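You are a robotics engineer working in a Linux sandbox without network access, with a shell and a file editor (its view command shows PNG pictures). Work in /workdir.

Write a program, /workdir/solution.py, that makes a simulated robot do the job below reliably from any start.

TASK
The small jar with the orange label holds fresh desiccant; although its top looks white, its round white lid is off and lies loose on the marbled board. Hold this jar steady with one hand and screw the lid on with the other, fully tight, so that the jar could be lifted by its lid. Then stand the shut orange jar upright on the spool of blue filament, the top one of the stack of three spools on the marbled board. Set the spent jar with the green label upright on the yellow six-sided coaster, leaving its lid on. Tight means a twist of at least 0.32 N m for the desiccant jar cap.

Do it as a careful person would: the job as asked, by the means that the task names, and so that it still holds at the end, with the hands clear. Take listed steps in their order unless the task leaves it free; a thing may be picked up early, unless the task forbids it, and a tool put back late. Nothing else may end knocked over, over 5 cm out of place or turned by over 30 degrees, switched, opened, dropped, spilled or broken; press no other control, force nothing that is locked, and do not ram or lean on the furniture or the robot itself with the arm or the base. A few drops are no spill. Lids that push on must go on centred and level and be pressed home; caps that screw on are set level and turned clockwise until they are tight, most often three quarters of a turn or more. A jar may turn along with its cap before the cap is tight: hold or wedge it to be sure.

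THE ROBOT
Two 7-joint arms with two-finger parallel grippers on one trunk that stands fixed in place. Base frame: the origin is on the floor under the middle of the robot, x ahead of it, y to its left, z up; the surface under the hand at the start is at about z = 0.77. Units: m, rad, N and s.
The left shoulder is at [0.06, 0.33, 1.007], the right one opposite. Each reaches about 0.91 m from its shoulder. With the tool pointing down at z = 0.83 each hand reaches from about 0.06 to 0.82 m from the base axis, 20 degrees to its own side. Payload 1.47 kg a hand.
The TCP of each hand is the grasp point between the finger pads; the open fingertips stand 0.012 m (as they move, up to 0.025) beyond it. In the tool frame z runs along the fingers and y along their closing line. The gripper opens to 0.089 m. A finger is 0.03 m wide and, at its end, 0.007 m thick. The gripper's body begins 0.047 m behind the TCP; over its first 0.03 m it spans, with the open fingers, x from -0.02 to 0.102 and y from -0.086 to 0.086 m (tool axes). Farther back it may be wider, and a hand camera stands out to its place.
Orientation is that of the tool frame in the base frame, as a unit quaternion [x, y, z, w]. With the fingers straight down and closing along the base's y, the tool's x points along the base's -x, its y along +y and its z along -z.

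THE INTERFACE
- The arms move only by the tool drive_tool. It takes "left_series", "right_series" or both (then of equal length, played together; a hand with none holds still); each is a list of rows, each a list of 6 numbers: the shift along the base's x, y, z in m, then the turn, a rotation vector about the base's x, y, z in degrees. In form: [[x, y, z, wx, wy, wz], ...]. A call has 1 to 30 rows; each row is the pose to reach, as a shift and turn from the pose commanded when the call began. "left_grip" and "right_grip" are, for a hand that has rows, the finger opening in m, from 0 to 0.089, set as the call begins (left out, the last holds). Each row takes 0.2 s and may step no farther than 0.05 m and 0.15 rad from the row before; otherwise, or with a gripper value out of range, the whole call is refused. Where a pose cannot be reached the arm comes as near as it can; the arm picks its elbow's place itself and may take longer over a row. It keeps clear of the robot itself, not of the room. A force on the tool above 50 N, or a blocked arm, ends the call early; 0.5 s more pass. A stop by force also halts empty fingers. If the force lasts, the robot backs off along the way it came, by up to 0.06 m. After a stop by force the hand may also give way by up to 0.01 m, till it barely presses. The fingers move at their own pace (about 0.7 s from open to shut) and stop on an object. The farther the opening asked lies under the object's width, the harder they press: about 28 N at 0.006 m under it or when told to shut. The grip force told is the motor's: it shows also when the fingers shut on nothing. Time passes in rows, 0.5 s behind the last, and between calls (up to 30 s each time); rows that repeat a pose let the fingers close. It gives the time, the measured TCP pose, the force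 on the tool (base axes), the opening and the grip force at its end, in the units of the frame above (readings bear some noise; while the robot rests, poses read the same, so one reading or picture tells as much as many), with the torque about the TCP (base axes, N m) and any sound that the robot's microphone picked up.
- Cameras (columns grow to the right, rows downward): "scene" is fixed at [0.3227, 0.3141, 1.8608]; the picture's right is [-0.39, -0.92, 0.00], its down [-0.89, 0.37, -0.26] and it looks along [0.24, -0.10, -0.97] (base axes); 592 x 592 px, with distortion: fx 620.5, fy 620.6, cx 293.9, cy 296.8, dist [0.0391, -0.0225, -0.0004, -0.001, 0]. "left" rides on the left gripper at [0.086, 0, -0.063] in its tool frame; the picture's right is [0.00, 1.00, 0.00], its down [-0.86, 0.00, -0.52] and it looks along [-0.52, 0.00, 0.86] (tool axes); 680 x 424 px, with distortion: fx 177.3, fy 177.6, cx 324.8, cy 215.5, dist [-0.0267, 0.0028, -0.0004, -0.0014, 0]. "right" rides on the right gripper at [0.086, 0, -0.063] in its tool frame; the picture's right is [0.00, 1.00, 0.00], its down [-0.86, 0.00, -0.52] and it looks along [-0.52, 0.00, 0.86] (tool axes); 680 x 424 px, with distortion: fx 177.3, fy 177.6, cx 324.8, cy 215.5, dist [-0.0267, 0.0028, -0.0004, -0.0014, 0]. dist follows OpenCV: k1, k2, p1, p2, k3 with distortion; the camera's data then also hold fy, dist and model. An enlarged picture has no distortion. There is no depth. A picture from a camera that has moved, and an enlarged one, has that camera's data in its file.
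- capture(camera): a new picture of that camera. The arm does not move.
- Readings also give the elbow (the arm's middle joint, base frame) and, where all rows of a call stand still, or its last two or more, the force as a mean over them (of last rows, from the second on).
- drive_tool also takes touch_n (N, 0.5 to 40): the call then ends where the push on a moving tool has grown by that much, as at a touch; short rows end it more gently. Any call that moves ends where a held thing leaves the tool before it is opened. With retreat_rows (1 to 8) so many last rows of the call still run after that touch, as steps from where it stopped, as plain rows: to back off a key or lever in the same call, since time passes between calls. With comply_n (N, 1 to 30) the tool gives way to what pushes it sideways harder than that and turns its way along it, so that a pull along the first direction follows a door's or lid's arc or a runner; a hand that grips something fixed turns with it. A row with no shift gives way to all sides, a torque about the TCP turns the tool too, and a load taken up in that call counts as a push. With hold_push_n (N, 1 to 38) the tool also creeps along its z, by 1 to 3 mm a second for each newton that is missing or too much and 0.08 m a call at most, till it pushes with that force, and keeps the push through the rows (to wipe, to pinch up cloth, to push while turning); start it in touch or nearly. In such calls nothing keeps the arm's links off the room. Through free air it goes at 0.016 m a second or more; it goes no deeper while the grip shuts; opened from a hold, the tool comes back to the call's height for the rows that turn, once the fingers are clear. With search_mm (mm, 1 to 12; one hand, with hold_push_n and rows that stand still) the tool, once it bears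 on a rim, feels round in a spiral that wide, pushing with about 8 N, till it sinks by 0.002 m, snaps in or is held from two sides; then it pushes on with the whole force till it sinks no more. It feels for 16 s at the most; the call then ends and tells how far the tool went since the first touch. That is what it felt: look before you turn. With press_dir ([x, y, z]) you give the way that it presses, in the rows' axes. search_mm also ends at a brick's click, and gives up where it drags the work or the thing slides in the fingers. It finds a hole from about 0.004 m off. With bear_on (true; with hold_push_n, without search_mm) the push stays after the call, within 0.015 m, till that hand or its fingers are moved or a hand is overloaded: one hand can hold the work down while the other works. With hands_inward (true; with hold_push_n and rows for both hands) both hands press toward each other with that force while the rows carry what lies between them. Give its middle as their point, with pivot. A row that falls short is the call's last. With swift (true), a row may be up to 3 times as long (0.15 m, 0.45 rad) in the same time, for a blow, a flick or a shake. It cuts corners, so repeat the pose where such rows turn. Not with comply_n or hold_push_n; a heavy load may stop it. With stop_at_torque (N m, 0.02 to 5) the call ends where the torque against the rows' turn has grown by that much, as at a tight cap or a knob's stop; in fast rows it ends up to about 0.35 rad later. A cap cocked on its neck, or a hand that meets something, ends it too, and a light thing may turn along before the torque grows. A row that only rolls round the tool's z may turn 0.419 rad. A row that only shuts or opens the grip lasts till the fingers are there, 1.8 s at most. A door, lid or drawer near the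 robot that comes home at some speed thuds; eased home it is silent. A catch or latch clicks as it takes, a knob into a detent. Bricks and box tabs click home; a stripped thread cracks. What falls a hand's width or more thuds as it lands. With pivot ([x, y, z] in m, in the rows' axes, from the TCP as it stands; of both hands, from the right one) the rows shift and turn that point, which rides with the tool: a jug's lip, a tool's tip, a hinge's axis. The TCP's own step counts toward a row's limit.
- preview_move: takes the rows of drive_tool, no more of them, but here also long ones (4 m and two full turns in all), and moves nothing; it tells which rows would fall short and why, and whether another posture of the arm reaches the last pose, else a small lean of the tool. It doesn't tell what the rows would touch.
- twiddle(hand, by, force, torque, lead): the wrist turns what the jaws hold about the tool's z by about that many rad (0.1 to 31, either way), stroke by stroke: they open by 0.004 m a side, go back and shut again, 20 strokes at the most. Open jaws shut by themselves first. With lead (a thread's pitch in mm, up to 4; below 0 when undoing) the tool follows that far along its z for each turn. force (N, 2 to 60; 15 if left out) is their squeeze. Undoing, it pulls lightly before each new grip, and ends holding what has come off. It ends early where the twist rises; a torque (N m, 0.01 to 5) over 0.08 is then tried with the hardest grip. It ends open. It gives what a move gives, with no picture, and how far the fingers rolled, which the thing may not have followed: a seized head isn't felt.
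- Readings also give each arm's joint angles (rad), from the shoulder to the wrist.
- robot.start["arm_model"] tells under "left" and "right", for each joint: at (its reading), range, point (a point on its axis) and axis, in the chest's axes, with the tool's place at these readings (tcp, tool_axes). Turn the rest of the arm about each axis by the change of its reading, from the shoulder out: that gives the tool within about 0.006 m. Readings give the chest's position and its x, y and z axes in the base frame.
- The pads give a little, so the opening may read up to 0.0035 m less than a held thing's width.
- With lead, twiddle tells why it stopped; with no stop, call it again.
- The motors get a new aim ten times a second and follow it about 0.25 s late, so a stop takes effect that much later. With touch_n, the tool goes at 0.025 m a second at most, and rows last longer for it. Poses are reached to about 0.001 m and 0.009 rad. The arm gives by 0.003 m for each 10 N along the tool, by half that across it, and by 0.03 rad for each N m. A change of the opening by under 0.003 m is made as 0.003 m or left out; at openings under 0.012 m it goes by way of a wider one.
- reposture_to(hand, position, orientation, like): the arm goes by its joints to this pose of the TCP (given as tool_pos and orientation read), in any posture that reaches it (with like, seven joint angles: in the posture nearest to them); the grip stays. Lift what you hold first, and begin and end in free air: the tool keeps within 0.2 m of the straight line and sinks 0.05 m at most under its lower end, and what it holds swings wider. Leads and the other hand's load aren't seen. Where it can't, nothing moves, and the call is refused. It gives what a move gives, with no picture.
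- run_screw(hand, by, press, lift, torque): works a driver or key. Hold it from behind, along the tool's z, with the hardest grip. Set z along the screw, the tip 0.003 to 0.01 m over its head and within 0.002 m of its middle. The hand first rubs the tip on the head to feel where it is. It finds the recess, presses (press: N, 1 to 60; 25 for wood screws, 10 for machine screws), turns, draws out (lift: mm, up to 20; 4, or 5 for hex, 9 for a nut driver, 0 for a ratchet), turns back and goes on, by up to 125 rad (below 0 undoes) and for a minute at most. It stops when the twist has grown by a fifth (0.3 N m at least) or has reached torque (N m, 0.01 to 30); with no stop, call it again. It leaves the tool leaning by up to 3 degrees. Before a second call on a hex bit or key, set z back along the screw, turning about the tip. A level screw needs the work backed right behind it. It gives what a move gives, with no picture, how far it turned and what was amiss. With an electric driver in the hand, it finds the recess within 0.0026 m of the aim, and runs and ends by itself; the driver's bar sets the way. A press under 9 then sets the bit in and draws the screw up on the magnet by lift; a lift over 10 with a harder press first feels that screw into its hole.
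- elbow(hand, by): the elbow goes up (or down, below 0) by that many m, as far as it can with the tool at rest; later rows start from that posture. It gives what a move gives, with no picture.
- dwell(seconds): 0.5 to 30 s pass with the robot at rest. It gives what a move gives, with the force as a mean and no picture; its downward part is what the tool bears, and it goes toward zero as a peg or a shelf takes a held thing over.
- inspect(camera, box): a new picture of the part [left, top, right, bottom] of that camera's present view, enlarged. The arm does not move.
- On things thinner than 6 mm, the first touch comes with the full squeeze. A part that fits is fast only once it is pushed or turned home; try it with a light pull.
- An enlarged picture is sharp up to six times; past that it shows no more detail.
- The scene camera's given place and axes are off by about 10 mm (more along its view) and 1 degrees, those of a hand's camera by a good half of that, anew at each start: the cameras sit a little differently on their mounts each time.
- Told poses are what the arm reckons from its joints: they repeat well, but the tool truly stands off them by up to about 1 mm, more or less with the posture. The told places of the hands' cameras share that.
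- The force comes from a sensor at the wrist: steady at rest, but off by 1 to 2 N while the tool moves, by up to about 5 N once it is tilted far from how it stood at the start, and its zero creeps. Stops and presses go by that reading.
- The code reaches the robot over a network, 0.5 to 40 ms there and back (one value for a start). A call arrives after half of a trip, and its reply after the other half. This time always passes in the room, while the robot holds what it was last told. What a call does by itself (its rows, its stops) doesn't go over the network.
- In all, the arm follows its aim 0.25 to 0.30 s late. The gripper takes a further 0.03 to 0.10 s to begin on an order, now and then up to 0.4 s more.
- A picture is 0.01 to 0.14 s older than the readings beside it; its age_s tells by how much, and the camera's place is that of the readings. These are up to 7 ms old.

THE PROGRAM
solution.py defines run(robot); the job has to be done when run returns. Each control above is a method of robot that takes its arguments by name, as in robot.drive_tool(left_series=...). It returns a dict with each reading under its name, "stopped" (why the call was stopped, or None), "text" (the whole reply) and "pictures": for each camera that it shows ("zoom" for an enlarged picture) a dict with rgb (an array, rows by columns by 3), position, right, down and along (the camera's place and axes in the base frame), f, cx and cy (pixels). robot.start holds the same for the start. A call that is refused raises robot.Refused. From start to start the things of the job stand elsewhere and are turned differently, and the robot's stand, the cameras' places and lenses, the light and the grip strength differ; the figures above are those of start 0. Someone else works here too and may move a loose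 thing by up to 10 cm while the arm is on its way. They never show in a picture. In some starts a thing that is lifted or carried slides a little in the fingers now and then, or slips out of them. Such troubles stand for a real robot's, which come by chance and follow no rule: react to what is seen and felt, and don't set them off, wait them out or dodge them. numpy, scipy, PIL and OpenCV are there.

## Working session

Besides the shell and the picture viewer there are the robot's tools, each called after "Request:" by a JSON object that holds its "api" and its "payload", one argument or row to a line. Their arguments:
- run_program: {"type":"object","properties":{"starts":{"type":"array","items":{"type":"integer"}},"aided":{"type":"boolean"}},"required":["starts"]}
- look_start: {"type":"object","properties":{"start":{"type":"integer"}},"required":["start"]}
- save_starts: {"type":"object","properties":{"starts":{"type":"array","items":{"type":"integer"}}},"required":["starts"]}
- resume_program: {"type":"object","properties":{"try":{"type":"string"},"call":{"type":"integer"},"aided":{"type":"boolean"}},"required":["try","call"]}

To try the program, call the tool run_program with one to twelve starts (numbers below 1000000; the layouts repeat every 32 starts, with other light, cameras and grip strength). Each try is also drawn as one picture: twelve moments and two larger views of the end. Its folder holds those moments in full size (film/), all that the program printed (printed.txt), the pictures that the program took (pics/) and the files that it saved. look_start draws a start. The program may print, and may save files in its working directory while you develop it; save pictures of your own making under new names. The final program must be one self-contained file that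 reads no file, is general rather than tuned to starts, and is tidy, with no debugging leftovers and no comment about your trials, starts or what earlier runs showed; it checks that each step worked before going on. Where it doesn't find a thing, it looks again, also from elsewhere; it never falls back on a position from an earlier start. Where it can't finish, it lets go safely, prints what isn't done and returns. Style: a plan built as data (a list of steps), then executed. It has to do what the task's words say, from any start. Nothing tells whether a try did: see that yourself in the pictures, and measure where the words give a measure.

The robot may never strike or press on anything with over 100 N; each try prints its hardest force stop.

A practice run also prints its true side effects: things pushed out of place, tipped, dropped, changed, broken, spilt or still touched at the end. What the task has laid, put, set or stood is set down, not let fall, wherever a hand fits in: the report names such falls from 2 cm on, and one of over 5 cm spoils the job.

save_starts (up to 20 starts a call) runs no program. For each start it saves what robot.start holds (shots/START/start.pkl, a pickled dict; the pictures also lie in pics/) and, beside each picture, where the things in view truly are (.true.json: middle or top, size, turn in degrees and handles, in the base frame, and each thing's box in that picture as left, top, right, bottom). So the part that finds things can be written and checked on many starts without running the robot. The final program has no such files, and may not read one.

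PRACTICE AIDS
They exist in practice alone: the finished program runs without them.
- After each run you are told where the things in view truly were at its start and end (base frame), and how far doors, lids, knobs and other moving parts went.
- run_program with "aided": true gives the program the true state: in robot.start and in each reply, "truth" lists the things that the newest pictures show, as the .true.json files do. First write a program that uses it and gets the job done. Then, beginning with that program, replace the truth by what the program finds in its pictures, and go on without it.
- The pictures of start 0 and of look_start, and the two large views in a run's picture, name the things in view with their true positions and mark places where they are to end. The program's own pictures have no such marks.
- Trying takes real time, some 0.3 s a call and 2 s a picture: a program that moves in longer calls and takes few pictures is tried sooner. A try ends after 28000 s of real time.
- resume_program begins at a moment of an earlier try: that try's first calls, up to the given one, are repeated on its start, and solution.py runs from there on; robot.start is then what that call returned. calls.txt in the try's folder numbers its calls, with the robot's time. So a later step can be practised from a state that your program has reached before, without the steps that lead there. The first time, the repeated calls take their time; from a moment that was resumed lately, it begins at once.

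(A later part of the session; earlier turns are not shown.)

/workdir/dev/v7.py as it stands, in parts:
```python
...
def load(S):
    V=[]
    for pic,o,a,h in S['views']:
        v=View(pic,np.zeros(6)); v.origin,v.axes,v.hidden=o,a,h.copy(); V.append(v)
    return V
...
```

View /workdir/runs/032_start70/film.png

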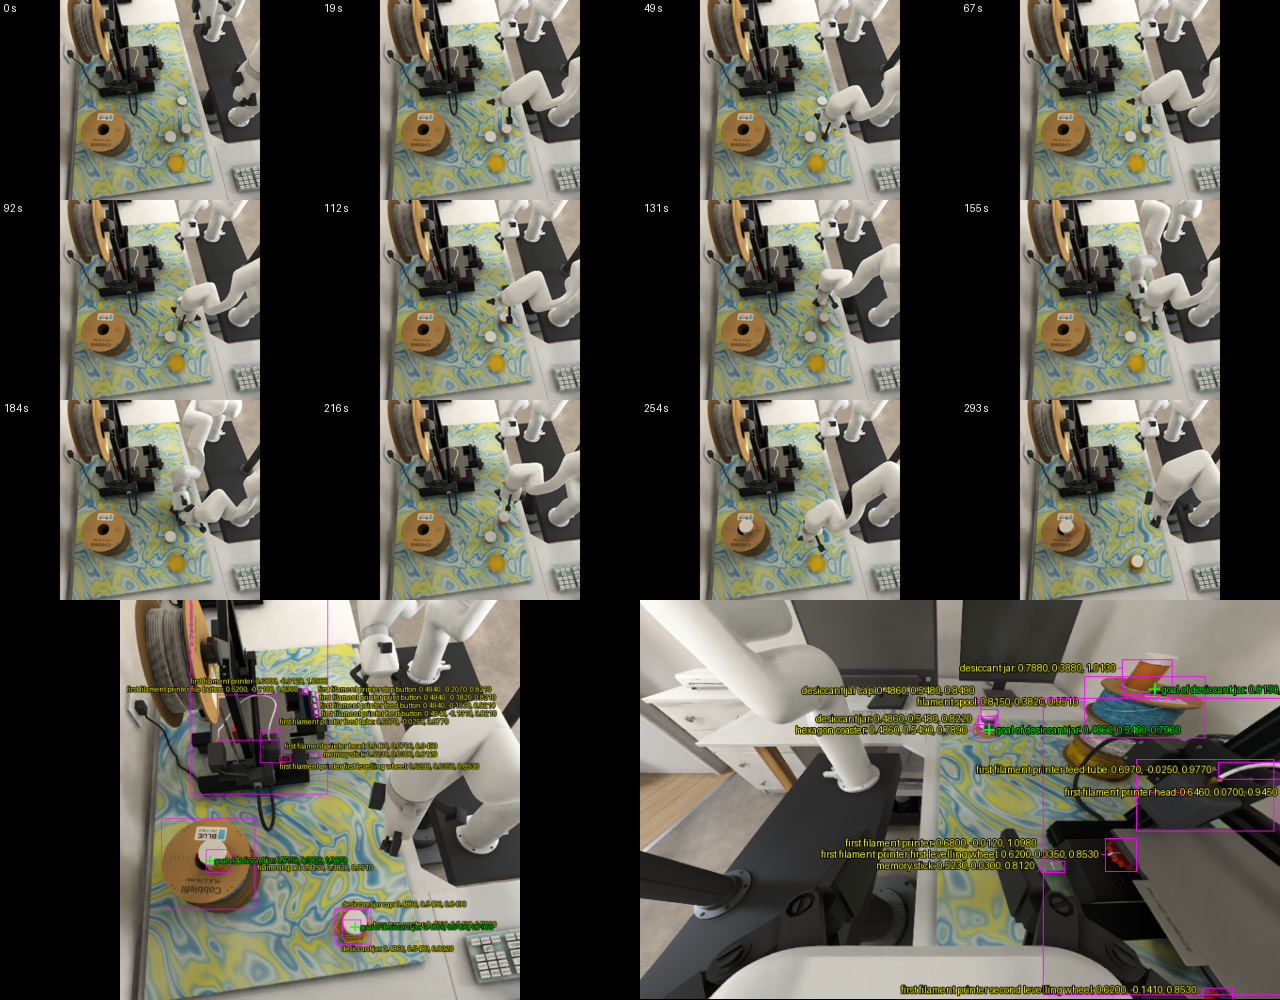

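View /workdir/runs/032_start63/film.png

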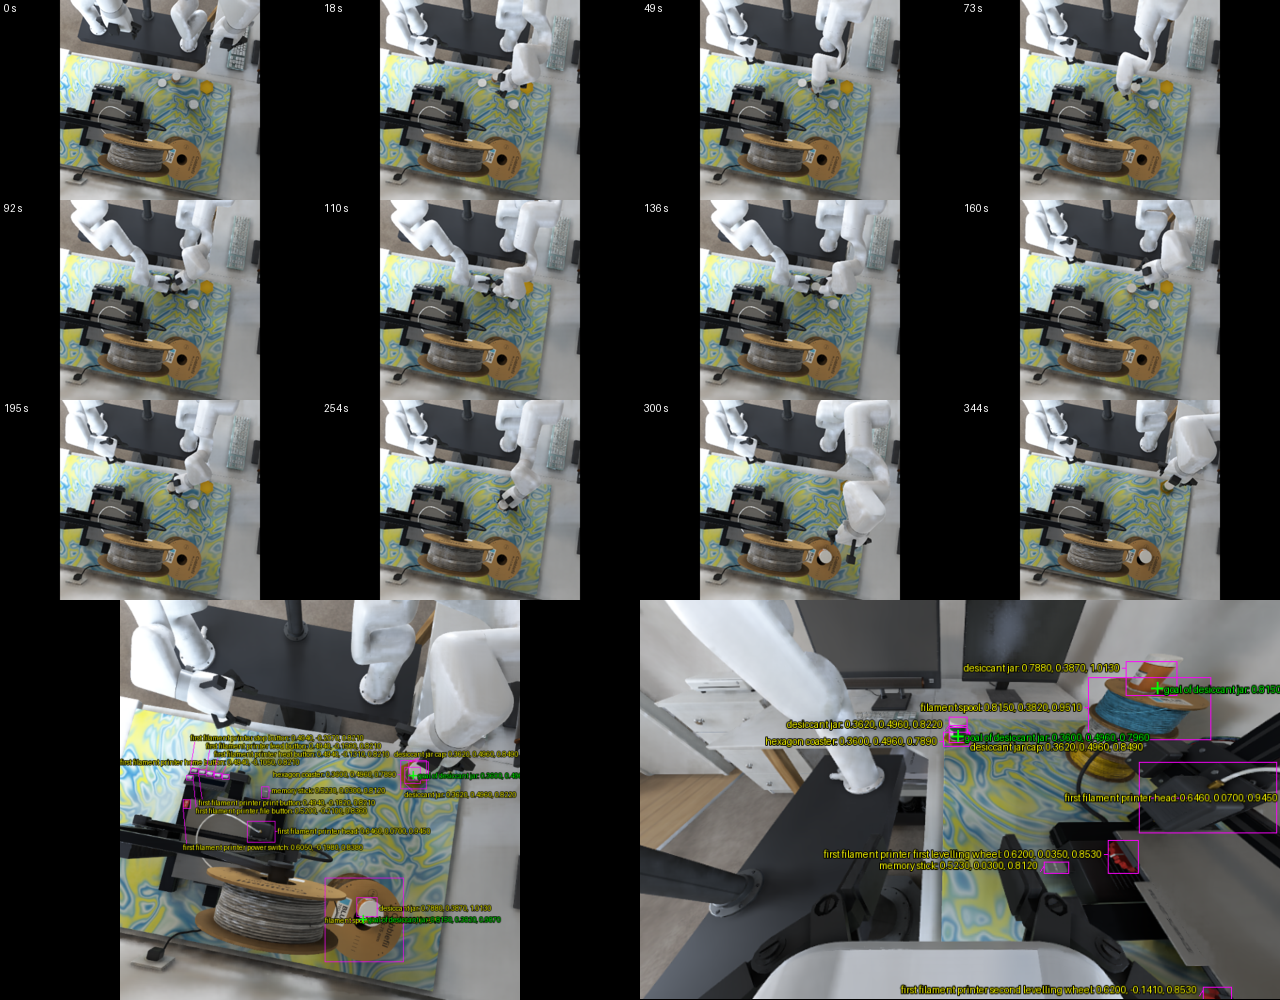

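```bash
cd /workdir && cp solution.py final_032.py && rm -rf src_bak_032 && cp -r src src_bak_032 && ls runs/032_start70 && cut -c1-170 runs/032_start70/calls.txt | sed -n 1,90p; cat dev/pm.py
```

```text
calls.txt
film
film.png
pics
printed.txt
solution.py
1 2.5 s reposture_to
2 3.8 s reposture_to
3 4.8 s drive_tool
4 4.8 s preview_move
5 6.4 s drive_tool
6 6.4 s capture
7 9.6 s drive_tool
8 9.6 s capture
9 12.8 s drive_tool
10 12.8 s capture
11 15.0 s drive_tool
12 15.1 s capture
13 18.9 s drive_tool
14 18.9 s capture
15 21.3 s drive_tool
16 21.3 s capture
17 35.0 s preview_move
18 35.1 s preview_move
19 38.3 s drive_tool
20 38.3 s capture
21 38.4 s inspect
22 38.4 s preview_move
23 39.8 s drive_tool
24 39.8 s capture
25 43.4 s drive_tool
26 44.6 s drive_tool
27 44.6 s capture
28 46.4 s drive_tool
29 47.6 s drive_tool
30 49.0 s drive_tool
31 50.5 s drive_tool
32 50.6 s preview_move
33 54.5 s drive_tool
34 54.6 s capture
35 57.8 s drive_tool
36 57.8 s capture
37 61.0 s drive_tool
38 61.0 s capture
39 63.2 s drive_tool
40 63.2 s capture
41 67.0 s drive_tool
42 67.1 s capture
43 69.4 s drive_tool
44 69.5 s capture
45 77.9 s preview_move
46 77.9 s preview_move
47 81.1 s drive_tool
48 81.1 s capture
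49 81.2 s inspect
50 81.3 s preview_move
51 82.7 s drive_tool
52 82.7 s capture
53 86.3 s drive_tool
54 87.5 s drive_tool
55 87.5 s capture
56 89.3 s drive_tool
57 89.3 s capture
58 89.4 s preview_move
59 90.8 s drive_tool
60 92.0 s drive_tool
61 93.3 s drive_tool
62 94.9 s drive_tool
63 94.9 s preview_move
64 98.9 s drive_tool
65 99.0 s capture
66 102.1 s drive_tool
67 102.2 s capture
68 105.3 s drive_tool
69 105.4 s capture
70 107.7 s drive_tool
71 107.8 s capture
72 111.5 s drive_tool
73 111.6 s capture
74 113.9 s drive_tool
75 114.0 s capture
76 121.9 s preview_move
77 121.9 s preview_move
78 123.8 s drive_tool
79 123.9 s capture
80 123.9 s inspect
81 124.0 s preview_move
82 125.4 s drive_tool
83 125.4 s capture
84 126.8 s drive_tool
85 130.7 s drive_tool
86 131.7 s drive_tool
87 132.9 s drive_tool
88 132.9 s capture
89 134.3 s drive_tool
90 134.3 s capture
import sys,glob,json
from PIL import Image,ImageDraw
run,a,b=sys.argv[1],int(sys.argv[2]),int(sys.argv[3])
F=[f for f in sorted(glob.glob(f'runs/{run}/pics/*.png')) if a<=int(f.split('/')[-1][:3])<=b and 'right' not in f and 'scene' not in f]
W,H,C=340,212,4
m=Image.new('RGB',(W*C,H*((len(F)+C-1)//C)))
for i,f in enumerate(F):
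    im=Image.open(f).convert('RGB')
    if 'zoom' in f: im.thumbnail((W,H))
    else: im=im.crop((170,150,510,362)) if len(sys.argv)>4 else im.resize((W,H))
    d=json.load(open(f[:-4]+'.json'))
    ImageDraw.Draw(im).text((3,3),f.split('/')[-1][:5]+str([round(x,3) for x in d['position']]),fill=(255,0,255))
    m.paste(im,(W*(i%C),H*(i//C)))
m.save('/tmp/m.png'); print([f.split('/')[-1][:5] for f in F])
```

```bash
cd /workdir && cat src/d_job.py
```

```text
# ---------------------------------------------------------------------------------------------
# The job.

def at(x, y, height, heading, lean=0.0):
    return Pose(np.array([x, y, height], float), float(heading), float(lean))


LEFT_REST = at(0.42, 0.42, 0.38, -20)
LEFT_JOINTS = [-0.55, -0.3, 0.3, 1.8, 0.1, 1.6, 2.55]
RIGHT_REST = at(0.32, -0.03, 0.22, 90, 70)
RIGHT_JOINTS = [0.6, -0.5, 0.0, 2.8, 1.7, 0.8, -2.2]
LOOKOUTS = [at(0.41, 0.42, 0.26, -15, 20), at(0.46, 0.49, 0.25, -90), at(0.48, 0.40, 0.25, -170),
            at(0.70, 0.43, 0.37, -180, -28), at(0.43, 0.30, 0.23, -90, 20), at(0.44, 0.24, 0.24, -40)]
SPOOL_LOOKOUT = 3                          # the one of them from which the spool is seen from above
MORE_LOOKOUTS = [at(0.54, 0.34, 0.24, -30), at(0.52, 0.55, 0.24, -20), at(0.36, 0.50, 0.22, -90)]

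WORK_ZONE = ((0.35, 0.25), (0.47, 0.37))   # where both arms can take their working postures
FREE_ZONE = ((0.40, 0.22), (0.58, 0.54))   # where the left hand can lean far to any side
HEADINGS = range(-30, -215, -10)           # those that the left hand takes with ease
LEAN_HEADINGS = range(-60, -170, -10)      # the same while it leans
HOLD_HEADINGS = (90, 82, 98)
HOLD_LEAN, SCREW_LEAN, REACH_LEAN = 70, 25, 35
STROKE = 70                                # degrees that the lid is turned in one grip
PITCH = 0.003                              # how far the lid sinks in one turn
SNUG, TIGHT, AIM = 0.15, 0.42, 0.5         # N m: where turning slows, the least accepted, the twist sought
SEATED, SCREWED = 0.0072, 0.0045           # the most that the top of such a lid stands over the jar's rim

HOVER = 0.105                              # height of the TCP at which the fingers clear the jars
JAR_GRIP = 0.035                           # height of the TCP over the foot of a held jar
LID_GRIP = 0.023                           # the same for the lid
CARRY = 0.04                               # height at which a jar's foot is carried
FINGERTIP = 0.018                          # how far the open fingers reach beyond the TCP
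WIDE, OPEN, AJAR, SHUT = 0.089, 0.08, 0.072, 0.04   # finger openings
SAG = 0.045                                # how far a load can slide down and still be held

# What the left hand holds: how deep its foot is under the TCP, the pose in which it was taken,
# and the pixels that it covered then with their colours (none once it has slid).
Load = namedtuple("Load", "name depth origin pixels colours")


class Job:
    """What is known, and the moves that the steps are made of."""

    def __init__(self, robot):
        self.rig = Rig(robot)
        self.left, self.right = self.rig.left, self.rig.right
        self.scene = None
        self.load = None
        self.missed_grips = []
        self.rim = OPEN_JAR.height
        self.surveyed = self.seated = self.tight = self.holding = self.centred = self.checked = False

    @property
    def held(self):
        """The names of what the left hand holds."""
        return (self.load.name,) if self.load else ()

    # Looking ---------------------------------------------------------------------------------

    def survey(self):
        """Look over the board from several sides; the first time, calibrate on its pattern too."""
        if self.scene is None:
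            self.right.reposture(RIGHT_REST, RIGHT_JOINTS)
            self.left.reposture(LEFT_REST, LEFT_JOINTS)
        self.left.rise(0.25, opening=WIDE)
        if not self.left.reaches(*LOOKOUTS):
            if self.left.reaches(LEFT_REST):
                self.left.go(LEFT_REST)
            self.left.reposture(LEFT_REST, LEFT_JOINTS)
        shots = []
        for lookouts in (LOOKOUTS, MORE_LOOKOUTS):
            for pose in lookouts:
                self.left.go(pose)
                shots.append(self.rig.snap())
            if self.scene is None:
                self.rig.mount, self.rig.floor = calibrate(
                    lambda mount: [View(picture, mount) for picture, _ in shots], ZONE, TABLE_HEIGHT)
                self.scene = Scene([self.rig.view(*shot) for shot in shots], self.rig.floor)
            views = [self.rig.view(*shot) for shot in shots]
            self.scene.survey([views.pop(SPOOL_LOOKOUT)], views)
            things = self.scene.things
            if len(things) == 5 or set(NAMES) - set(things) == {"lid"} and things["orange"].face != OPEN_JAR:
                break
        self.surveyed, self.seated = True, self.tight

    def look(self, name, enlarged=False):
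        """A view of a thing from where the left hand is, without what the hand holds."""
        top = self.scene[name].top(self.scene.board)
        view = self.rig.view(*self.rig.snap(top + 1.6 * self.scene[name].face.outer * RING if enlarged else None))
        if self.load:
            held = Thing(self.scene[self.load.name].face, self.left.place - self.load.depth * UP)
            view.hide(held.corners(self.scene.board))
        return view

    def sight(self, name, slack=0.004):
        """Look at a thing again; True if it stands where it was thought to, else note its new place."""
        thing, view = self.scene[name], self.look(name)
        (score, found), = self.scene.search([view], thing.face, square(thing.place, 0.008, 0.004), thing.place[2])
        if score < SURE:
            others = {*JARS, "lid"} - {name, *self.held} if name in (*JARS, "lid") else ()
            self.scene.hide([view], others)
            around = self.scene.beside(square(thing.place, 0.12, 0.004), others)
            (score, found), = self.scene.search([view], thing.face, around, thing.place[2])
            if score < SURE + 0.15:
                raise Trouble(f"{NAMES[name]} is no longer where it was")
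        if apart(found.place, thing.place) < slack:
            return True
        thing.place = found.place
        return False

    def measure(self, name, liked):
        """With the camera straight over a white top, set its place exactly; returns its height."""
        for _ in range(3):
            thing = self.scene[name]
            heading = self.best_heading(lambda heading: [self.over(thing.place, heading)], AJAR,
                                        self.held, (liked, *HEADINGS), liked)
            self.travel(self.over(thing.place, heading), AJAR)
            top, agreeing = measure_disc(self.look(name, True), thing.face, thing.top(self.scene.board))
            if agreeing > 0.8 and apart(top, thing.place) < 0.008:
                thing.place[:2] = top[:2]
                return top[2] - self.scene.board - thing.place[2]
            self.sight(name)
        raise Askew(f"the top of {NAMES[name]} does not look level and round")

    @staticmethod
    def over(place, heading):
        """The pose in which the camera is straight over a place."""
        return Pose(place * [1, 1, 0] + 0.086 * horizontal(heading) + (HOVER + 0.005) * UP, heading, 0.0)

    # Finding room ----------------------------------------------------------------------------

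    def room_for(self, poses, opening, without=(), hand=None, load=None):
        """The least gap that a hand, with its load, leaves to the things around it in these poses."""
        parts = [(hand or self.left).parts(pose, opening) for pose in poses]
        if load:
            parts += [[[*(pose.place - load.depth * UP), SHUT_JAR.outer]] for pose in poses]
        return room(np.vstack(parts), self.scene.posts(without))

    def best_heading(self, poses_for, opening, without, headings=HEADINGS, liked=-70):
        """The heading whose poses leave the most room and are in reach."""
        def merit(heading):
            return min(self.room_for(poses_for(heading), opening, without), 0.02) - 2e-5 * abs(heading - liked)

        for heading in sorted(headings, key=merit, reverse=True)[:8]:
            if merit(heading) > -0.003 and self.left.reaches(*poses_for(heading)):
                return float(heading)
        raise Trouble("there is no room for the hand")

    def travel(self, goal, opening=OPEN):
        """Go to a pose by the lowest way that keeps clear of everything."""
        start, load = self.left.pose, self.load

        def gap(poses):
            return self.room_for(poses, self.left.width if load else opening, self.held, load=load)

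        def lifted(pose, height):
            return shifted(pose, max(0, height - pose.place[2]) * UP)

        def ways():
            yield [goal]
            if load:
                middle = blend(start, goal, 0.5)
                for radius, side in itertools.product((0.04, 0.08, 0.12), RING[::2]):
                    if self.scene.margin(middle.place + radius * side) > 0.04:
                        yield [shifted(middle, radius * side), goal]
            for height in (max(start.place[2], goal.place[2]), HOVER + 0.015, 0.2, 0.32):
                yield [lifted(start, height), lifted(goal, height), goal]

        if gap([goal]) < -0.005:
            raise Trouble("there is no room for the hand")
        needed = min(0.012, gap([start]), gap([goal])) - 0.002
        for way in ways():
            legs = list(zip([start] + way, way))
            if gap([blend(a, b, part) for a, b in legs for part in np.linspace(0, 1, 16)]) >= needed:
                for a, b in legs:
                    if b is goal or np.linalg.norm(a.place - b.place) > 0.002 or abs(a.heading - b.heading) > 1:
                        self.left.go(b, 0.025 if load else 0.04, None if load else opening)
                        self.check_load()
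                return
        raise Trouble("there is no free way for the hand")

    def hover(self, name, pose_for, opening=OPEN, slack=0.004):
        """Go to a pose that depends on a thing's place, following the thing if it has been moved."""
        for _ in range(4):
            pose = pose_for(self.scene[name])
            self.travel(pose, opening)
            if self.sight(name, slack):
                return pose
        raise Trouble(f"{NAMES[name]} does not stay in one place")

    # Taking and setting down -----------------------------------------------------------------

    def check_load(self):
        """Make sure that the load is in the hand, and looks there as it did when it was taken."""
        load = self.load
        if load and not self.left.gripping:
            raise Trouble(f"{NAMES[load.name]} is not in the hand")
        if load and load.pixels is not None:
            if changed_share(load.colours, self.rig.view(*self.rig.snap()).colour[load.pixels]) > 0.26:
                raise Trouble(f"{NAMES[load.name]} has slid in the fingers")

    def take(self, name, depth, lift):
        """Shut the fingers on a thing whose foot is this deep under the TCP, and lift it."""
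        self.left.grip(SHUT)
        if not self.left.gripping:
            raise Trouble(f"the fingers have not got {NAMES[name]}")
        view = self.rig.view(*self.rig.snap())
        pixels = cv2.erode(view.outline(self.scene[name].corners(self.scene.board)), np.ones((7, 7))) > view.hidden
        self.load = Load(name, depth, self.left.pose, pixels, view.colour[pixels])
        self.left.go(shifted(self.left.pose, lift * UP), 0.01)
        self.check_load()

    def take_jar(self, name, lean=0.0, headings=HEADINGS):
        def above(jar):
            def poses(heading):
                return [Pose(jar.place + height * UP, heading, lean) for height in (HOVER, JAR_GRIP)]

            self.measure(name, self.best_heading(poses, OPEN, (name,), headings))
            return poses(self.best_heading(poses, OPEN, (name,), headings))[0]

        if name in self.fallen():
            raise Trouble(f"{NAMES[name]} is not upright")
        pose = self.hover(name, above, slack=0.012)
        self.left.creep(shifted(pose, (JAR_GRIP - HOVER) * UP))
        self.take(name, JAR_GRIP, CARRY)

    def set_down(self, pose):
        """Lower the load till it bears on something, at about this pose."""
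        if not self.left.feel(shifted(pose, -0.012 * UP)):
            raise Trouble(f"nothing is there to bear {NAMES[self.load.name]}")
        if self.left.place[2] > pose.place[2] + 0.012:
            raise Trouble(f"{NAMES[self.load.name]} has met something too early")
        self.check_load()

    def let_go(self, foot):
        """Open the fingers on a load whose foot now is at this height, and rise clear of it."""
        self.scene[self.load.name].place = np.array([*self.left.place[:2], foot])
        self.load = None
        self.left.grip(AJAR)
        self.left.rise(foot + HOVER, 0.015)

    def landing(self, place, ahead=0.0):
        """Poses for setting the held jar down: some way past the place, over it, and on it."""
        def poses(heading):
            down = Pose(place + JAR_GRIP * UP, heading, 0.0)
            return [shifted(down, CARRY * UP + ahead * horizontal(heading)), shifted(down, CARRY * UP), down]

        return poses(self.best_heading(poses, AJAR, (self.load.name, "coaster"), liked=self.left.pose.heading))

    def put_back(self):
        """Lower the load where it was taken from, allowing for its hanging low in the fingers."""
        load = self.load = self.load._replace(depth=self.load.depth + SAG, pixels=None)
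        if apart(self.left.place, load.origin.place) > 0.01:
            self.left.rise(self.left.place[2] + SAG, 0.015)
            self.travel(shifted(load.origin, (SAG + 0.02) * UP))
        self.left.feel(shifted(load.origin, -0.012 * UP))

    def recover(self):
        """Put back what is held, let go, and take both hands up."""
        self.surveyed = False
        if self.load and self.left.gripping:
            try:
                self.put_back()
            except Trouble:
                if self.left.gripping:
                    self.left.feel(self.left.pose._replace(place=self.left.place * [1, 1, 0]))
        self.load = None
        self.left.grip(max(AJAR, self.left.width))
        self.back_off()

    def back_off(self):
        """Take the open left hand up and away from the jar, then the right hand off it."""
        if self.holding and self.left.place[2] < HOVER:
            self.left.go(shifted(self.left.pose, self.left.rotation.apply([0, 0, -0.05])), 0.015)
        self.left.rise(HOVER + 0.02, 0.02)
        if self.holding:
            pose = self.right.pose
            self.right.grip(OPEN)
            back = shifted(pose, -0.08 * horizontal(pose.heading) + 0.015 * UP)
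            self.right.go(back, 0.015)
            self.right.rise(0.15)
            self.right.go(RIGHT_REST)
            self.holding = False

    # A jar that has fallen over --------------------------------------------------------------

    def fallen(self):
        return [name for name, thing in self.scene.things.items() if isinstance(thing, (LyingJar, UpturnedJar))]

    def best_grip(self, name):
        """The first grip on a fallen jar that has room, is in reach and has not just missed; and its pose."""
        for needed, (number, grip) in itertools.product((0.008, -0.002), enumerate(self.scene[name].grips())):
< truncated lines 295-317 >
...(0, -280, -15), pose.heading))
        self.travel(above)
        self.set_down(down)
        self.let_go(0.0)
        self.surveyed = False

    # The work place --------------------------------------------------------------------------

    @staticmethod
    def holding_pose(place, heading, back=0.006):
        return Pose(place * [1, 1, 0] - back * horizontal(heading) + 0.026 * UP, float(heading), HOLD_LEAN)

    def screwing_pose(self, place, heading):
        """The pose that grips the lid of a jar at a place, with the fingertips clear of the jar's body."""
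        pose = Pose(place * [1, 1, 0] + 0.0555 * UP, float(heading), SCREW_LEAN)
        return shifted(pose, -self.left.attitude(pose).apply([0.007, 0, 0.02]))

    def leaning_room(self, place):
        """The room for taking the orange jar at a place with the lean that the spool needs."""
        return max(self.room_for([Pose(place + JAR_GRIP * UP, heading, REACH_LEAN)], OPEN, ("orange", "lid"))
                   for heading in LEAN_HEADINGS[::2])

    def work_room(self, place):
        """The room for holding, shutting and taking away a jar at a place, and the holder's heading."""
        without, away = ("orange", "lid"), self.leaning_room(place)
        options = []
        for heading in HOLD_HEADINGS:
            holding = [self.holding_pose(place, heading, back) for back in (0.006, 0.04, 0.08)]
            turning = [self.screwing_pose(place, heading - 180 + turn * STROKE) for turn in np.linspace(-0.5, 0.5, 5)]
            options.append((min(self.room_for(holding, OPEN, without, self.right) - 0.005, away, 0.015,
                                self.room_for(turning, AJAR, without), self.scene.margin(place) - 0.035), heading))
        return max(options, key=lambda option: option[0])

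    def jar_has_room(self):
        """Whether the orange jar stands where the hands can do what is left to do with it."""
        if "orange" not in self.scene.things or "orange" in self.fallen():
            return False
        place = self.scene["orange"].place
        if self.tight:
            return self.orange_is_on_spool() or place[0] < FREE_ZONE[1][0] + 0.02 and self.leaning_room(place) > 0.002
        inside = np.all((place[:2] > np.array(WORK_ZONE[0]) - 0.005) & (place[:2] < np.array(WORK_ZONE[1]) + 0.005))
        return inside and self.work_room(place)[0] >= 0.007

    def move_jar_to_work_place(self):
        def merit(place):
            beside = room(np.array([[*place, SHUT_JAR.outer]]), self.scene.posts(("orange",)))
            return (min(self.work_room(place)[0], beside - 0.01) + 0.05 * min(self.scene.margin(place), 0.1)
                    - 0.02 * apart(place, self.scene["orange"].place))

        place = max(grid(*WORK_ZONE, 0, 0.02).reshape(-1, 3), key=merit)
        self.take_jar("orange")
        _, above, down = self.landing(place)
        self.travel(above)
        self.set_down(down)
        self.let_go(0.0)
        self.sight("orange", 0.008)

    # The lid ---------------------------------------------------------------------------------

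    def set_lid(self):
        """Lay the lid on the neck, and see from above that it has sunk into its seat."""
        jar = self.scene["orange"]
        if "lid" in self.scene.things or jar.face == OPEN_JAR:
            jar.face = OPEN_JAR
            self.take_lid()
            self.lay_lid()
        if self.lid_height() > SEATED:
            self.retake_lid()
            self.lay_lid()
            if self.lid_height() > SEATED:
                raise Trouble("the lid does not sink into its seat")
        self.seated = True

    def take_lid(self):
        """Feel for the board on both sides of the lid, and grip the lid just over it."""
        def above(lid):
            def poses(heading):
                return [self.over(lid.place, heading), Pose(lid.place + LID_GRIP * UP, heading, 0.0),
                        self.over(self.scene["orange"].place, heading)]

            self.measure("lid", self.best_heading(poses, AJAR, ("lid",)))
            return Pose(lid.place + HOVER * UP, self.best_heading(poses, AJAR, ("lid",)), 0.0)

        pose = self.hover("lid", above, AJAR)
        self.left.go(shifted(pose, (0.075 - HOVER) * UP), 0.015)
        touched = self.left.feel(shifted(pose, (FINGERTIP - 0.008 - HOVER) * UP))
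        felt = self.left.place[2] - FINGERTIP
        if not touched or abs(self.rig.floor + felt - self.scene.board) > 0.006:
            raise Trouble("the fingers did not come down on the board beside the lid")
        self.rig.floor += felt
        self.left.go(shifted(pose, (LID_GRIP - HOVER) * UP))
        self.take("lid", LID_GRIP, 0.02)

    def retake_lid(self):
        """Take a lid that lies badly off the jar again."""
        jar = self.scene["orange"]
        foot = jar.face.height - LID.height
        pose = Pose(jar.place + HOVER * UP, self.left.pose.heading, 0.0)
        self.travel(pose, AJAR)
        self.left.creep(shifted(pose, (foot + LID_GRIP - HOVER) * UP))
        self.scene.things["lid"] = Thing(LID, jar.place + foot * UP)
        jar.face = OPEN_JAR
        self.take("lid", LID_GRIP, 0.025)

    def lay_lid(self):
        """Lower the lid over the neck; where it stops high, press lightly, and else try a little aside."""
        heading = round(self.left.pose.heading)
        self.rim = self.measure("orange", heading)
        jar = self.scene["orange"]
        seat = Pose(jar.place + (SEATED_JAR.height - LID.height + LID_GRIP) * UP, heading, 0.0)
        high = seat.place[2] + 0.0033
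        sides = horizontal(heading + np.array([-90, 90, -30, -150, 30, 150]))
        self.left.go(shifted(seat, 0.028 * UP), 0.02)
        for aside in (0, *(0.0025 * sides)):
            self.left.settle(shifted(seat, aside + 0.016 * UP))
            self.set_down(shifted(seat, aside))
            if self.left.place[2] > high:
                self.left.press(8)
            if self.left.place[2] < high:
                break
        else:
            raise Trouble("the lid does not go over the neck")
        self.let_go(0.0)
        del self.scene.things["lid"]
        jar.face = SEATED_JAR

    def lid_height(self):
        """Measure how far the top of the lid on the orange jar stands over its rim; one askew counts as high."""
        try:
            height = self.measure("orange", self.left.pose.heading)
        except Askew:
            height = self.rim + SEATED + 0.001
        self.scene["orange"].face = LID._replace(height=height)
        return height - self.rim

    def hold_jar(self, heading):
        """Grip the jar's body from the side, just over the board, while the left hand watches."""
        place = self.scene["orange"].place
        self.travel(Pose(place + 0.025 * horizontal(heading) + 0.16 * UP, heading - 180.0, 0.0), AJAR)
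        ready = self.holding_pose(place, heading, 0.08)
        self.holding = True
        self.right.go(shifted(ready, 0.11 * UP), opening=OPEN)
        self.check_jar_stayed()
        self.right.go(shifted(ready, 0.05 * UP), 0.02)
        if not self.right.feel(shifted(ready, -0.012 * UP)) or self.right.place[2] > 0.029:
            raise Trouble("the right hand did not come down on the board")
        rise = (self.right.place[2] + 0.003 - ready.place[2]) * UP
        self.right.go(shifted(ready, rise))
        self.check_jar_stayed()
        self.right.creep(shifted(self.holding_pose(place, heading), rise))
        self.right.grip(SHUT)
        if not self.right.gripping:
            raise Trouble("the right hand has not got the jar")
        self.check_jar_stayed()

    def check_jar_stayed(self):
        if not self.sight("orange", 0.008):
            raise Trouble("the orange jar has been moved")

    def moments(self):
        """The clockwise twist about the jar's axis as each of the wrists feels it."""
        axis = self.scene["orange"].place
        return np.array([sign * (hand.read("ft_torque") + np.cross(hand.place - axis, hand.read("wrist_force")))[2]
                         for hand, sign in ((self.left, 1), (self.right, -1))])

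    def turn_lid(self, angle, rate, **options):
        """Turn the gripped lid clockwise about the jar's axis, following the thread."""
        count = int(np.ceil(angle / rate))
        parts = [min(1, (k + 1) / count) for k in range(count + 1)]
        pivot = (self.scene["orange"].place - self.left.place) * [1, 1, 0]
        return self.left.drive([[0, 0, -PITCH * angle / 360 * part, 0, 0, -angle * part] for part in parts],
                               pivot=pivot.tolist(), **options)

    def stroke(self, first, last, twists):
        """Grip the lid and turn it from one heading toward another, noting the twists on the way."""
        self.left.grip(0.068)
        self.left.settle(self.screwing_pose(self.scene["orange"].place, first))
        zero = self.moments()
        self.left.grip(SHUT)
        if not self.left.gripping:
            raise Trouble("the left hand has not got the lid")
        self.left.drive([[0, 0, -0.0012, 0, 0, 0]])
        while self.left.pose.heading > last + 2 and not self.is_tight(twists):
            if max(twists[-5:], default=0) >= SNUG:
                self.turn_lid(3, 3)
            elif self.turn_lid(self.left.pose.heading - last, 4, stop_at_torque=SNUG):
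                twists.append(SNUG)
                continue
            twists.append(min(self.moments() - zero))
        return first - self.left.pose.heading

    @staticmethod
    def is_tight(twists):
        """Whether the twist has reached its aim, or stays high while a grip slips."""
        return max(twists, default=0) >= AIM or len(twists) > 8 and min(twists[-8:]) >= TIGHT

    def screw_lid(self):
        """Hold the jar and turn the lid till both wrists feel it tight; then see that it has gone down."""
        heading = self.work_room(self.scene["orange"].place)[1]
        self.hold_jar(heading)
        ready = self.screwing_pose(self.scene["orange"].place, heading - 180 + STROKE / 2)
        self.left.go(shifted(ready, self.left.attitude(ready).apply([0, 0, -0.04])))
        turned, twists = 0.0, []
        while turned < 720 and not self.is_tight(twists):
            turned += self.stroke(heading - 180 + STROKE / 2, heading - 180 - STROKE / 2, twists)
        self.left.grip(AJAR)
        self.back_off()
        if not self.is_tight(twists) or self.lid_height() > SCREWED:
            raise Trouble("the lid has not taken the thread")
        self.tight = True
        print(f"the lid is tight after {turned:.0f} degrees, at {max(twists):.2f} N m")

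    # The jars' last places -------------------------------------------------------------------

    def orange_is_on_spool(self):
        things = self.scene.things
        return self.tight and "orange" in things and things["orange"].place[2] > SPOOLS.height / 2

    def stand_on_spool(self):
        """Carry the jar low to the stack, lift it, and stand it on the top flange beside the hub's hole."""
        def above(spool, back=0.027):
            heading = np.degrees(np.arctan2(spool.place[1] - 0.33, spool.place[0] - 0.06)) - 15
            return Pose(spool.place - back * horizontal(heading) + (SPOOLS.height + JAR_GRIP + CARRY) * UP,
                        heading, REACH_LEAN)

        before = above(self.scene["spool"], 0.17)
        self.take_jar("orange", REACH_LEAN, LEAN_HEADINGS)
        self.travel(shifted(before, (CARRY - SPOOLS.height) * UP))
        self.travel(before)
        pose = self.hover("spool", above, slack=0.01)
        self.set_down(shifted(pose, -CARRY * UP))
        self.let_go(SPOOLS.height)
        self.sight("orange", 0.01)
        self.left.go(shifted(before, (HOVER - JAR_GRIP - CARRY) * UP))

    def green_is_on_coaster(self):
        things = self.scene.things
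        return (self.centred and {"green", "coaster"} <= set(things)
                and apart(things["green"].place, things["coaster"].place) < 0.015)

    def set_on_coaster(self):
        """Carry the jar past the coaster for a clear look at it, then set the jar inside its rim."""
        coaster, self.centred = self.scene["coaster"], False
        self.take_jar("green")
        for _ in range(3):
            heading = self.hover("coaster", lambda thing: self.landing(thing.place, 0.065)[0], slack=0.0025).heading
            down = Pose(coaster.place + JAR_GRIP * UP, heading, 0.0)
            self.travel(shifted(down, CARRY * UP))
            if self.sight("coaster", 0.012):
                break
        else:
            raise Trouble("the coaster does not stay in one place")
        self.set_down(down)
        self.let_go(0.003)
        self.measure("green", heading)
        self.centred = apart(self.scene["green"].place, coaster.place) < 0.008

    def check_result(self):
        self.survey()
        self.left.go(LEFT_REST)
        self.checked = self.orange_is_on_spool() and self.green_is_on_coaster()


# ---------------------------------------------------------------------------------------------
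# The plan: what to do, how, how to tell that it is done, and whether it needs the step before.

Step = namedtuple("Step", "words act is_done follows")

PLAN = [
    Step("find the things", Job.survey, lambda job: job.surveyed, False),
    Step("stand up a jar that has fallen over", Job.stand_up, lambda job: not job.fallen(), False),
    Step("stand the orange jar where both hands can work", Job.move_jar_to_work_place, Job.jar_has_room, False),
    Step("set the lid on the orange jar", Job.set_lid, lambda job: job.seated, True),
    Step("hold the orange jar and screw its lid tight", Job.screw_lid, lambda job: job.tight, True),
    Step("stand the orange jar on the blue spool", Job.stand_on_spool, Job.orange_is_on_spool, True),
    Step("set the green jar on the coaster", Job.set_on_coaster, Job.green_is_on_coaster, False),
    Step("clear the hands and check the result", Job.check_result, lambda job: job.checked, False),
]
MOST_TRIES = 5


def next_step(job, tries):
    """The first step that is not done and can still be tried."""
    blocked = False
    for step in PLAN:
        if step.is_done(job):
            blocked = False
        elif tries[step] >= MOST_TRIES * (3 if step is PLAN[0] else 1) or (blocked and step.follows):
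            if step is PLAN[0]:
                return None
            blocked = True
        else:
            return step
    return None


def run(robot):
    job, tries = Job(robot), dict.fromkeys(PLAN, 0)
    while step := next_step(job, tries):
        tries[step] += 1
        try:
            step.act(job)
        except (Trouble, robot.Refused) as trouble:
            print(f"{step.words}: {trouble}")
            try:
                job.recover()
            except (Trouble, robot.Refused) as trouble:
                print(f"while letting go: {trouble}")
    undone = [step.words for step in PLAN if not (job.scene and step.is_done(job))]
    print("not done: " + "; ".join(undone) if undone else "all done")
```

```bash
cd /workdir && ls runs/032_start70/pics | grep png | tr '\n' ' ' ; python3 dev/pm.py 032_start70 7 28; cp /tmp/m.png /tmp/m70.png; sed -n 1,200p src/c_arm.py
```

```text
000_left.png 000_right.png 000_scene.png 007_left.png 009_left.png 012_left.png 014_left.png 017_left.png 019_left.png 024_left.png 025_zoom.png 028_left.png 032_left.png 041_left.png 043_left.png 046_left.png 048_left.png 051_left.png 053_left.png 058_left.png 059_zoom.png 062_left.png 066_left.png 068_left.png 078_left.png 080_left.png 083_left.png 085_left.png 088_left.png 090_left.png 095_left.png 096_zoom.png 099_left.png 105_left.png 107_left.png 110_left.png 111_left.png 112_zoom.png 117_left.png 122_left.png 123_zoom.png 127_left.png 132_left.png 135_left.png 177_left.png 178_zoom.png 182_left.png 183_zoom.png 186_left.png 189_left.png 191_left.png 194_left.png 196_left.png 198_left.png 200_left.png 201_left.png 203_left.png 207_left.png 212_left.png 213_zoom.png 216_left.png 219_left.png 222_left.png 225_left.png 226_left.png 228_left.png 229_left.png 231_left.png 236_left.png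 237_zoom.png 242_left.png 244_left.png 246_left.png 248_left.png 250_left.png 253_left.png ['007_l', '009_l', '012_l', '014_l', '017_l', '019_l', '024_l', '025_z', '028_l']


# ---------------------------------------------------------------------------------------------
# The hands.  A pose is a place (x, y, height over the board), a heading and a lean toward that
# heading, both in degrees; the fingers always close along a level line.

Pose = namedtuple("Pose", "place heading lean")


def blend(a, b, part):
    """The pose that lies this part of the way from a to b."""
    return Pose(*(x + part * (y - x) for x, y in zip(a, b)))


def shifted(pose, by):
    return pose._replace(place=pose.place + by)


class Hand:
    """One arm with its gripper; roll 0 keeps the camera behind the lean, roll 180 on top of it."""

    def __init__(self, rig, side, roll, least_heading):
        self.rig, self.side, self.roll, self.least_heading = rig, side, roll, least_heading

    def read(self, name):
        return np.array(self.rig.reading[f"{self.side}_{name}"])

    @property
    def width(self):
        return float(self.read("gripper_width"))

    @property
    def gripping(self):
        """Whether the fingers stand as far apart as a jar or lid measures."""
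        return 0.051 < self.width < 0.065

    @property
    def place(self):
        return self.read("tool_pos") - self.rig.floor * UP

    @property
    def rotation(self):
        return Rotation.from_quat(self.read("orientation"))

    @property
    def pose(self):
        _, across, along = (self.rotation * Rotation.from_euler("z", -self.roll, degrees=True)).as_matrix().T
        heading = self.wound(np.degrees(np.arctan2(-across[0], across[1])))
        return Pose(self.place, heading, np.degrees(np.arctan2(along @ horizontal(heading), -along[2])))

    def wound(self, heading):
        """The same heading, within the one turn that this wrist makes."""
        return (heading - self.least_heading) % 360 + self.least_heading

    def attitude(self, pose):
        return Rotation.from_euler("ZYZ", [pose.heading, 180 - pose.lean, self.roll], degrees=True)

    def parts(self, pose, opening):
        """The hand as short upright cylinders: x, y, height of the underside, radius."""
        balls = [(0, 0, -0.085, 0.04), (0.05, 0, -0.068, 0.02), (0.086, 0, -0.063, 0.016)]
        balls += [(0, 0, z, 0.055) for z in (-0.14, -0.2, -0.26)]
        for side in (-1, 1):
            balls += [(x, side * (opening / 2 + out), z, radius) for x, out, z, radius in (
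                (-0.008, 0.003, 0.012, 0.008), (0.008, 0.003, 0.012, 0.008),
                (0, 0.01, -0.015, 0.016), (0, 0.022, -0.052, 0.02))]
        balls = np.array(balls)
        middles = pose.place + self.attitude(pose).apply(balls[:, :3])
        return np.column_stack([middles - balls[:, 3:] * UP, balls[:, 3]])

    def screens(self):
        """The corners of the fingers and of the gripper's body, which block the camera's view."""
        half = self.width / 2
        bodies = [[(0, y, z) for y in (-0.09, 0.09) for z in (-0.04, -0.06)]]
        for side in (-1, 1):
            bodies.append([(x, side * (half + out), z) for x in (-0.016, 0.016)
                           for out, z in ((0, 0.022), (0.008, 0.022), (0, -0.047), (0.045, -0.047))])
        return [self.read("tool_pos") + self.rotation.apply(body) for body in bodies]

    def rows(self, poses):
        place, back = self.place, self.rotation.inv()
        return [[*(pose.place - place), *np.degrees((self.attitude(pose) * back).as_rotvec())] for pose in poses]

    def drive(self, rows, opening=None, **options):
        """Play rows; True if they ended at the touch or twist that the options wait for."""
        options[f"{self.side}_series"] = [[float(value) for value in row] for row in rows]
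        if opening is not None:
            options[f"{self.side}_grip"] = float(opening)
        self.rig.reading = self.rig.robot.drive_tool(**options)
        stop = self.rig.reading["stopped"]
        if stop and not any(words in stop for words in ("as much as was asked", "the amount asked")):
            raise Trouble(stop)
        return bool(stop)

    def go(self, pose, step=0.04, opening=None, **options):
        """Move straight to a pose; True if a touch that the options wait for ended the move."""
        start = self.pose
        turn = np.hypot(pose.heading - start.heading, pose.lean - start.lean)
        count = int(max(np.linalg.norm(pose.place - start.place) / step, turn / 7)) + 1
        if count > 28:
            return any(self.go(part, step, opening, **options) for part in (blend(start, pose, 0.5), pose))
        way = [blend(start, pose, (k + 1) / count) for k in range(count)]
        if self.drive(self.rows(way + [pose]), opening, **options):
            return True
        turn_left = (self.rotation * self.attitude(pose).inv()).magnitude()
        if np.linalg.norm(self.place - pose.place) > 0.006 or turn_left > 0.05:
            raise Trouble(f"the {self.side} hand did not get where it was sent")
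        return False

    def rise(self, height, step=0.04, opening=None):
        """Move straight up to a height, or as near to it as the arm comes."""
        lift = max(height - self.place[2], 0.0)
        count = int(lift / step) + 1
        self.drive([[0, 0, lift * min(1, (k + 1) / count), 0, 0, 0] for k in range(count + 1)], opening)

    def settle(self, pose):
        """Move to a pose, and make up for what the arm misses it by."""
        for _ in range(3):
            self.go(pose, 0.015)
            if np.linalg.norm(self.place - pose.place) < 0.0008:
                return

    def feel(self, pose):
        """Move gently toward a pose; True if something was touched on the way."""
        return self.go(pose, 0.004, touch_n=3)

    def creep(self, pose):
        """Move gently to a pose that is meant to be free."""
        if self.go(pose, 0.005, touch_n=5):
            raise Trouble(f"the {self.side} hand met something")

    def press(self, force):
        """Push along the fingers with a steady force for a moment."""
        self.drive([[0] * 6] * 10, hold_push_n=force)

    def grip(self, opening):
        self.drive([[0] * 6], opening)

    def reaches(self, *poses):
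        """Whether the arm can go through these poses from where it is."""
        way = [blend(a, b, part) for a, b in zip((self.pose, *poses), poses) for part in (1 / 3, 2 / 3, 1)]
        rows = [[float(value) for value in row] for row in self.rows(way)]
        return "every row is in reach" in self.rig.robot.preview_move(**{f"{self.side}_series": rows})["text"]

    def reposture(self, pose, joints):
        self.rig.reading = self.rig.robot.reposture_to(
            hand=self.side, position=(pose.place + self.rig.floor * UP).tolist(),
            orientation=self.attitude(pose).as_quat().tolist(), like=joints)
        if self.rig.reading["stopped"]:
            raise Trouble(self.rig.reading["stopped"])


class Rig:
    """The robot: its latest readings, its hands and the left hand's camera."""

    def __init__(self, robot):
        self.robot, self.reading = robot, robot.start
        self.floor = TABLE_HEIGHT
        self.mount = np.zeros(6)
        self.left = Hand(self, "left", 0, -320)
        self.right = Hand(self, "right", 180, -180)

    def view(self, picture, screens):
        view = View(picture, self.mount)
        for corners in screens:
            view.hide(corners)
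        return view

    def snap(self, around=None):
        """A picture from the left hand, enlarged around some points if given, and what screens it."""
        picture = self.robot.capture(camera="left")["pictures"]["left"]
        if around is not None:
            u, v, _ = View(picture, self.mount).pixels(around.reshape(-1, 3))
            height, width = picture["rgb"].shape[:2]
            box = np.clip([u.min(), v.min(), u.max(), v.max()], 0, [width, height] * 2).astype(int)
            if min(box[2:] - box[:2]) > 20:
                picture = self.robot.inspect(camera="left", box=box.tolist())["pictures"]["zoom"]
        return picture, self.left.screens()
```

View /tmp/m70.png

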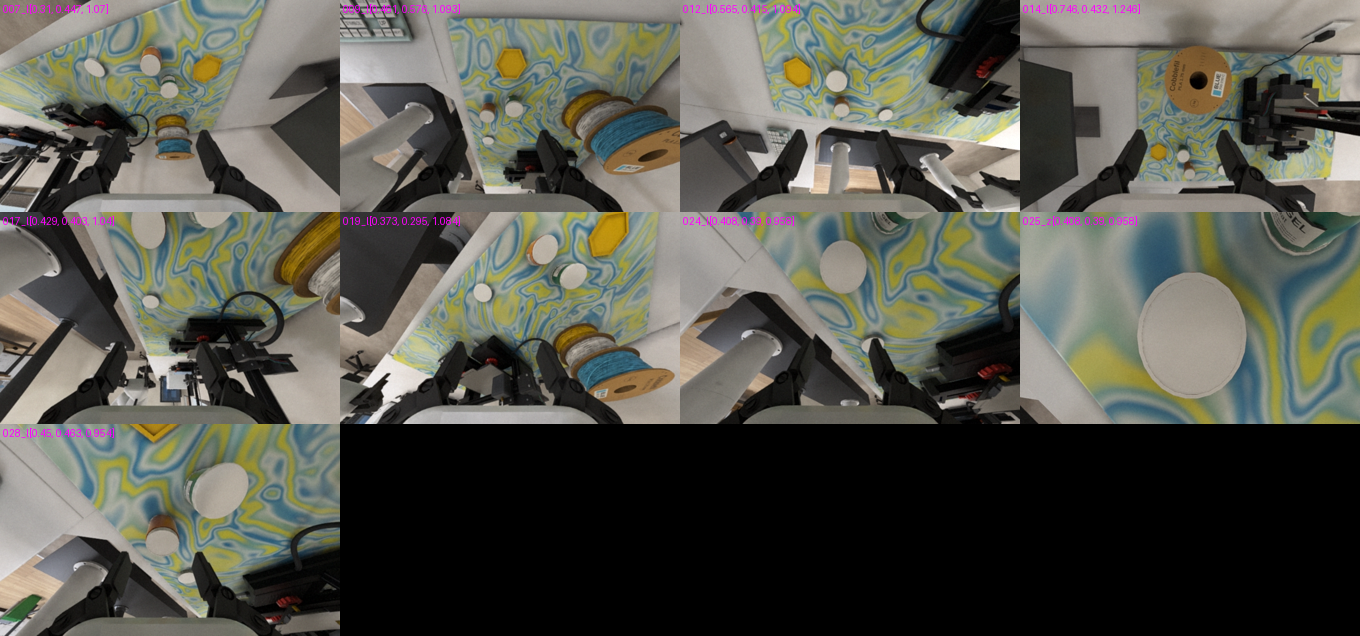

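```bash
cd /workdir && python3 - <<'E'
from PIL import Image, ImageDraw
import json
names=['028','032','041','062','066','068','078','099','105','107','110','111']
W,H,C=452,282,3
m=Image.new('RGB',(W*C,H*4))
for i,n in enumerate(names):
    f=f'runs/032_start70/pics/{n}_left.png'
    im=Image.open(f).convert('RGB').resize((W,H))
    d=json.load(open(f[:-4]+'.json'))
    ImageDraw.Draw(im).text((3,3),n+str([round(x,3) for x in d['position']]),fill=(255,0,255))
    m.paste(im,(W*(i%C),H*(i//C)))
m.save('/tmp/m70.png')
E
cat dev/dbg.py; cat mk.sh
```

```text
# ---- development logging (not part of the final program)
import time as _time, pickle as _pk
_LOG=open('log.txt','w'); _TR={}; _SURV=[]
np.set_printoptions(precision=4,suppress=True,linewidth=220)
def _log(*a): print(*a,file=_LOG,flush=True)
def _truth(r):
    t=r.get('truth')
    if t is None: return
    if isinstance(t,dict): t=t.get('things',[])
    _TR['now']=[(x['name'][-3:],[round(1000*c) for c in x['centre']],x.get('yaw'),x.get('tilt')) for x in t if 'desicc' in x['name'] or 'coaster' in x['name']]
class _Spy:
    def __init__(s,r): s._r=r; s.n=0
    def __getattr__(s,k):
        f=getattr(s._r,k)
        if k in('start','Refused') or not callable(f): return f
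        def g(**a):
            s.n+=1
            try: r=f(**a)
            except s._r.Refused as e:
                _log('  #%d'%s.n,k,'REFUSED',e); raise
            _truth(r)
            if k=='preview_move':
                if 'every row' not in r['text']: _log('  #%d'%s.n,'preview',r['text'][:200].replace('\n',' '))
            elif 't' in r:
                h=a.get('hand') or ('left' if 'left_series' in a else 'right')
                o={x:y for x,y in a.items() if 'series' not in x and x not in('pivot','position','orientation','like')}
                known=('t:','left_','right_','chest','left joints','right joints','stopped')
                extra=[x[:150] for x in r['text'].split('\n') if x and not x.startswith(known)]
                _log('  #%d t%.1f'%(s.n,r['t']),h[0],r[h+'_tool_pos'],'w',r[h+'_gripper_width'],'F',r[h+'_wrist_force'],'Tz',r['left_ft_torque'][2],r['right_ft_torque'][2],o,(r['stopped'] or '')[:110],extra or '', 'q',np.round(r[h+'_joint angles'],1).tolist())
            elif k=='capture': _log('  #%d'%s.n,'cap',_TR.get('now',''))
            return r
        return g
def _wrap(cls,name,show=True):
    f=getattr(cls,name)
    def g(self,*a,**k):
        _log('>',name,*[x for x in a if isinstance(x,(str,float,int,np.ndarray))])
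        try: r=f(self,*a,**k)
        except Trouble as e:
            _log('!',name,e); raise
        if r is not None: _log('<',name,r)
        if name=='survey' and cls is Job: _log('things',{n:(t.place.round(4).tolist(),t.face.height) for n,t in self.scene.things.items()},'mount',self.rig.mount,'board',self.scene.board)
        if name in('measure','sight'): _log('  place',self.scene.things[a[0]].place)
        return r
    setattr(cls,name,g)
for _n in 'survey sight measure best_heading take let_go stand_up best_grip recover put_back move_jar_to_work_place set_lid screw_lid stand_on_spool set_on_coaster check_result hold_jar stroke lid_height'.split(): _wrap(Job,_n)
PLAN=[s._replace(act=getattr(Job,s.act.__name__)) for s in PLAN]
_search=Scene.search
def _s(self,views,face,guesses,foot=0.0,number=1):
    r=_search(self,views,face,guesses,foot,number); _log('  search h%.3f'%face.height,[(round(float(sc),2),t.place.round(3).tolist()) for sc,t in r]); return r
Scene.search=_s
_ssurvey=Scene.survey
def _ss(self,far,views):
    _SURV.append(1)
    _pk.dump(dict(board=self.board,views=[({**v.picture,'rgb':cv2.imencode('.png',v.picture['rgb'])[1]},v.origin,v.axes,cv2.imencode('.png',v.hidden)[1]) for v in far+views],truth=_TR.get('now')),open('survey%d.pkl'%len(_SURV),'wb'))
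    return _ssurvey(self,far,views)
Scene.survey=_ss
_js=jar_scores
def jar_scores(views,name,white,middles,heading,tilt=90):
    r=_js(views,name,white,middles,heading,tilt)
    if tilt!=90: _log('  tilt',name,tilt,round(r.max(),2))
    return r
_mo=Job.moments
def _m(self):
    r=_mo(self); _log('  moments',r.round(3),round(self.left.pose.heading,1)); return r
Job.moments=_m
_md=measure_disc
def measure_disc(view,face,top):
    r=_md(view,face,top); _log('  disc',r[0],round(r[1],2)); return r
_cs=changed_share
def changed_share(a,b):
    r=_cs(a,b); _log('  changed %.3f of %d'%(r,len(a))); return r
_fl=find_lying
def find_lying(views,name,w,g):
    r=_fl(views,name,w,g); _log('  lying',name,round(r[0],2),r[1],r[2]); return r
_run=run
def run(robot):
    t=_time.time(); spy=_Spy(robot); _truth(robot.start)
    try: _run(spy)
    finally: print('calls',spy.n,'real',round(_time.time()-t))
#!/bin/sh
cd /workdir
cat src/a_vision.py src/b_scene.py src/c_arm.py src/d_job.py > solution.py
[ "$1" = final ] || cat dev/dbg.py $1 >> solution.py
python3 -c "import ast;ast.parse(open('solution.py').read())" && wc -l solution.py
```

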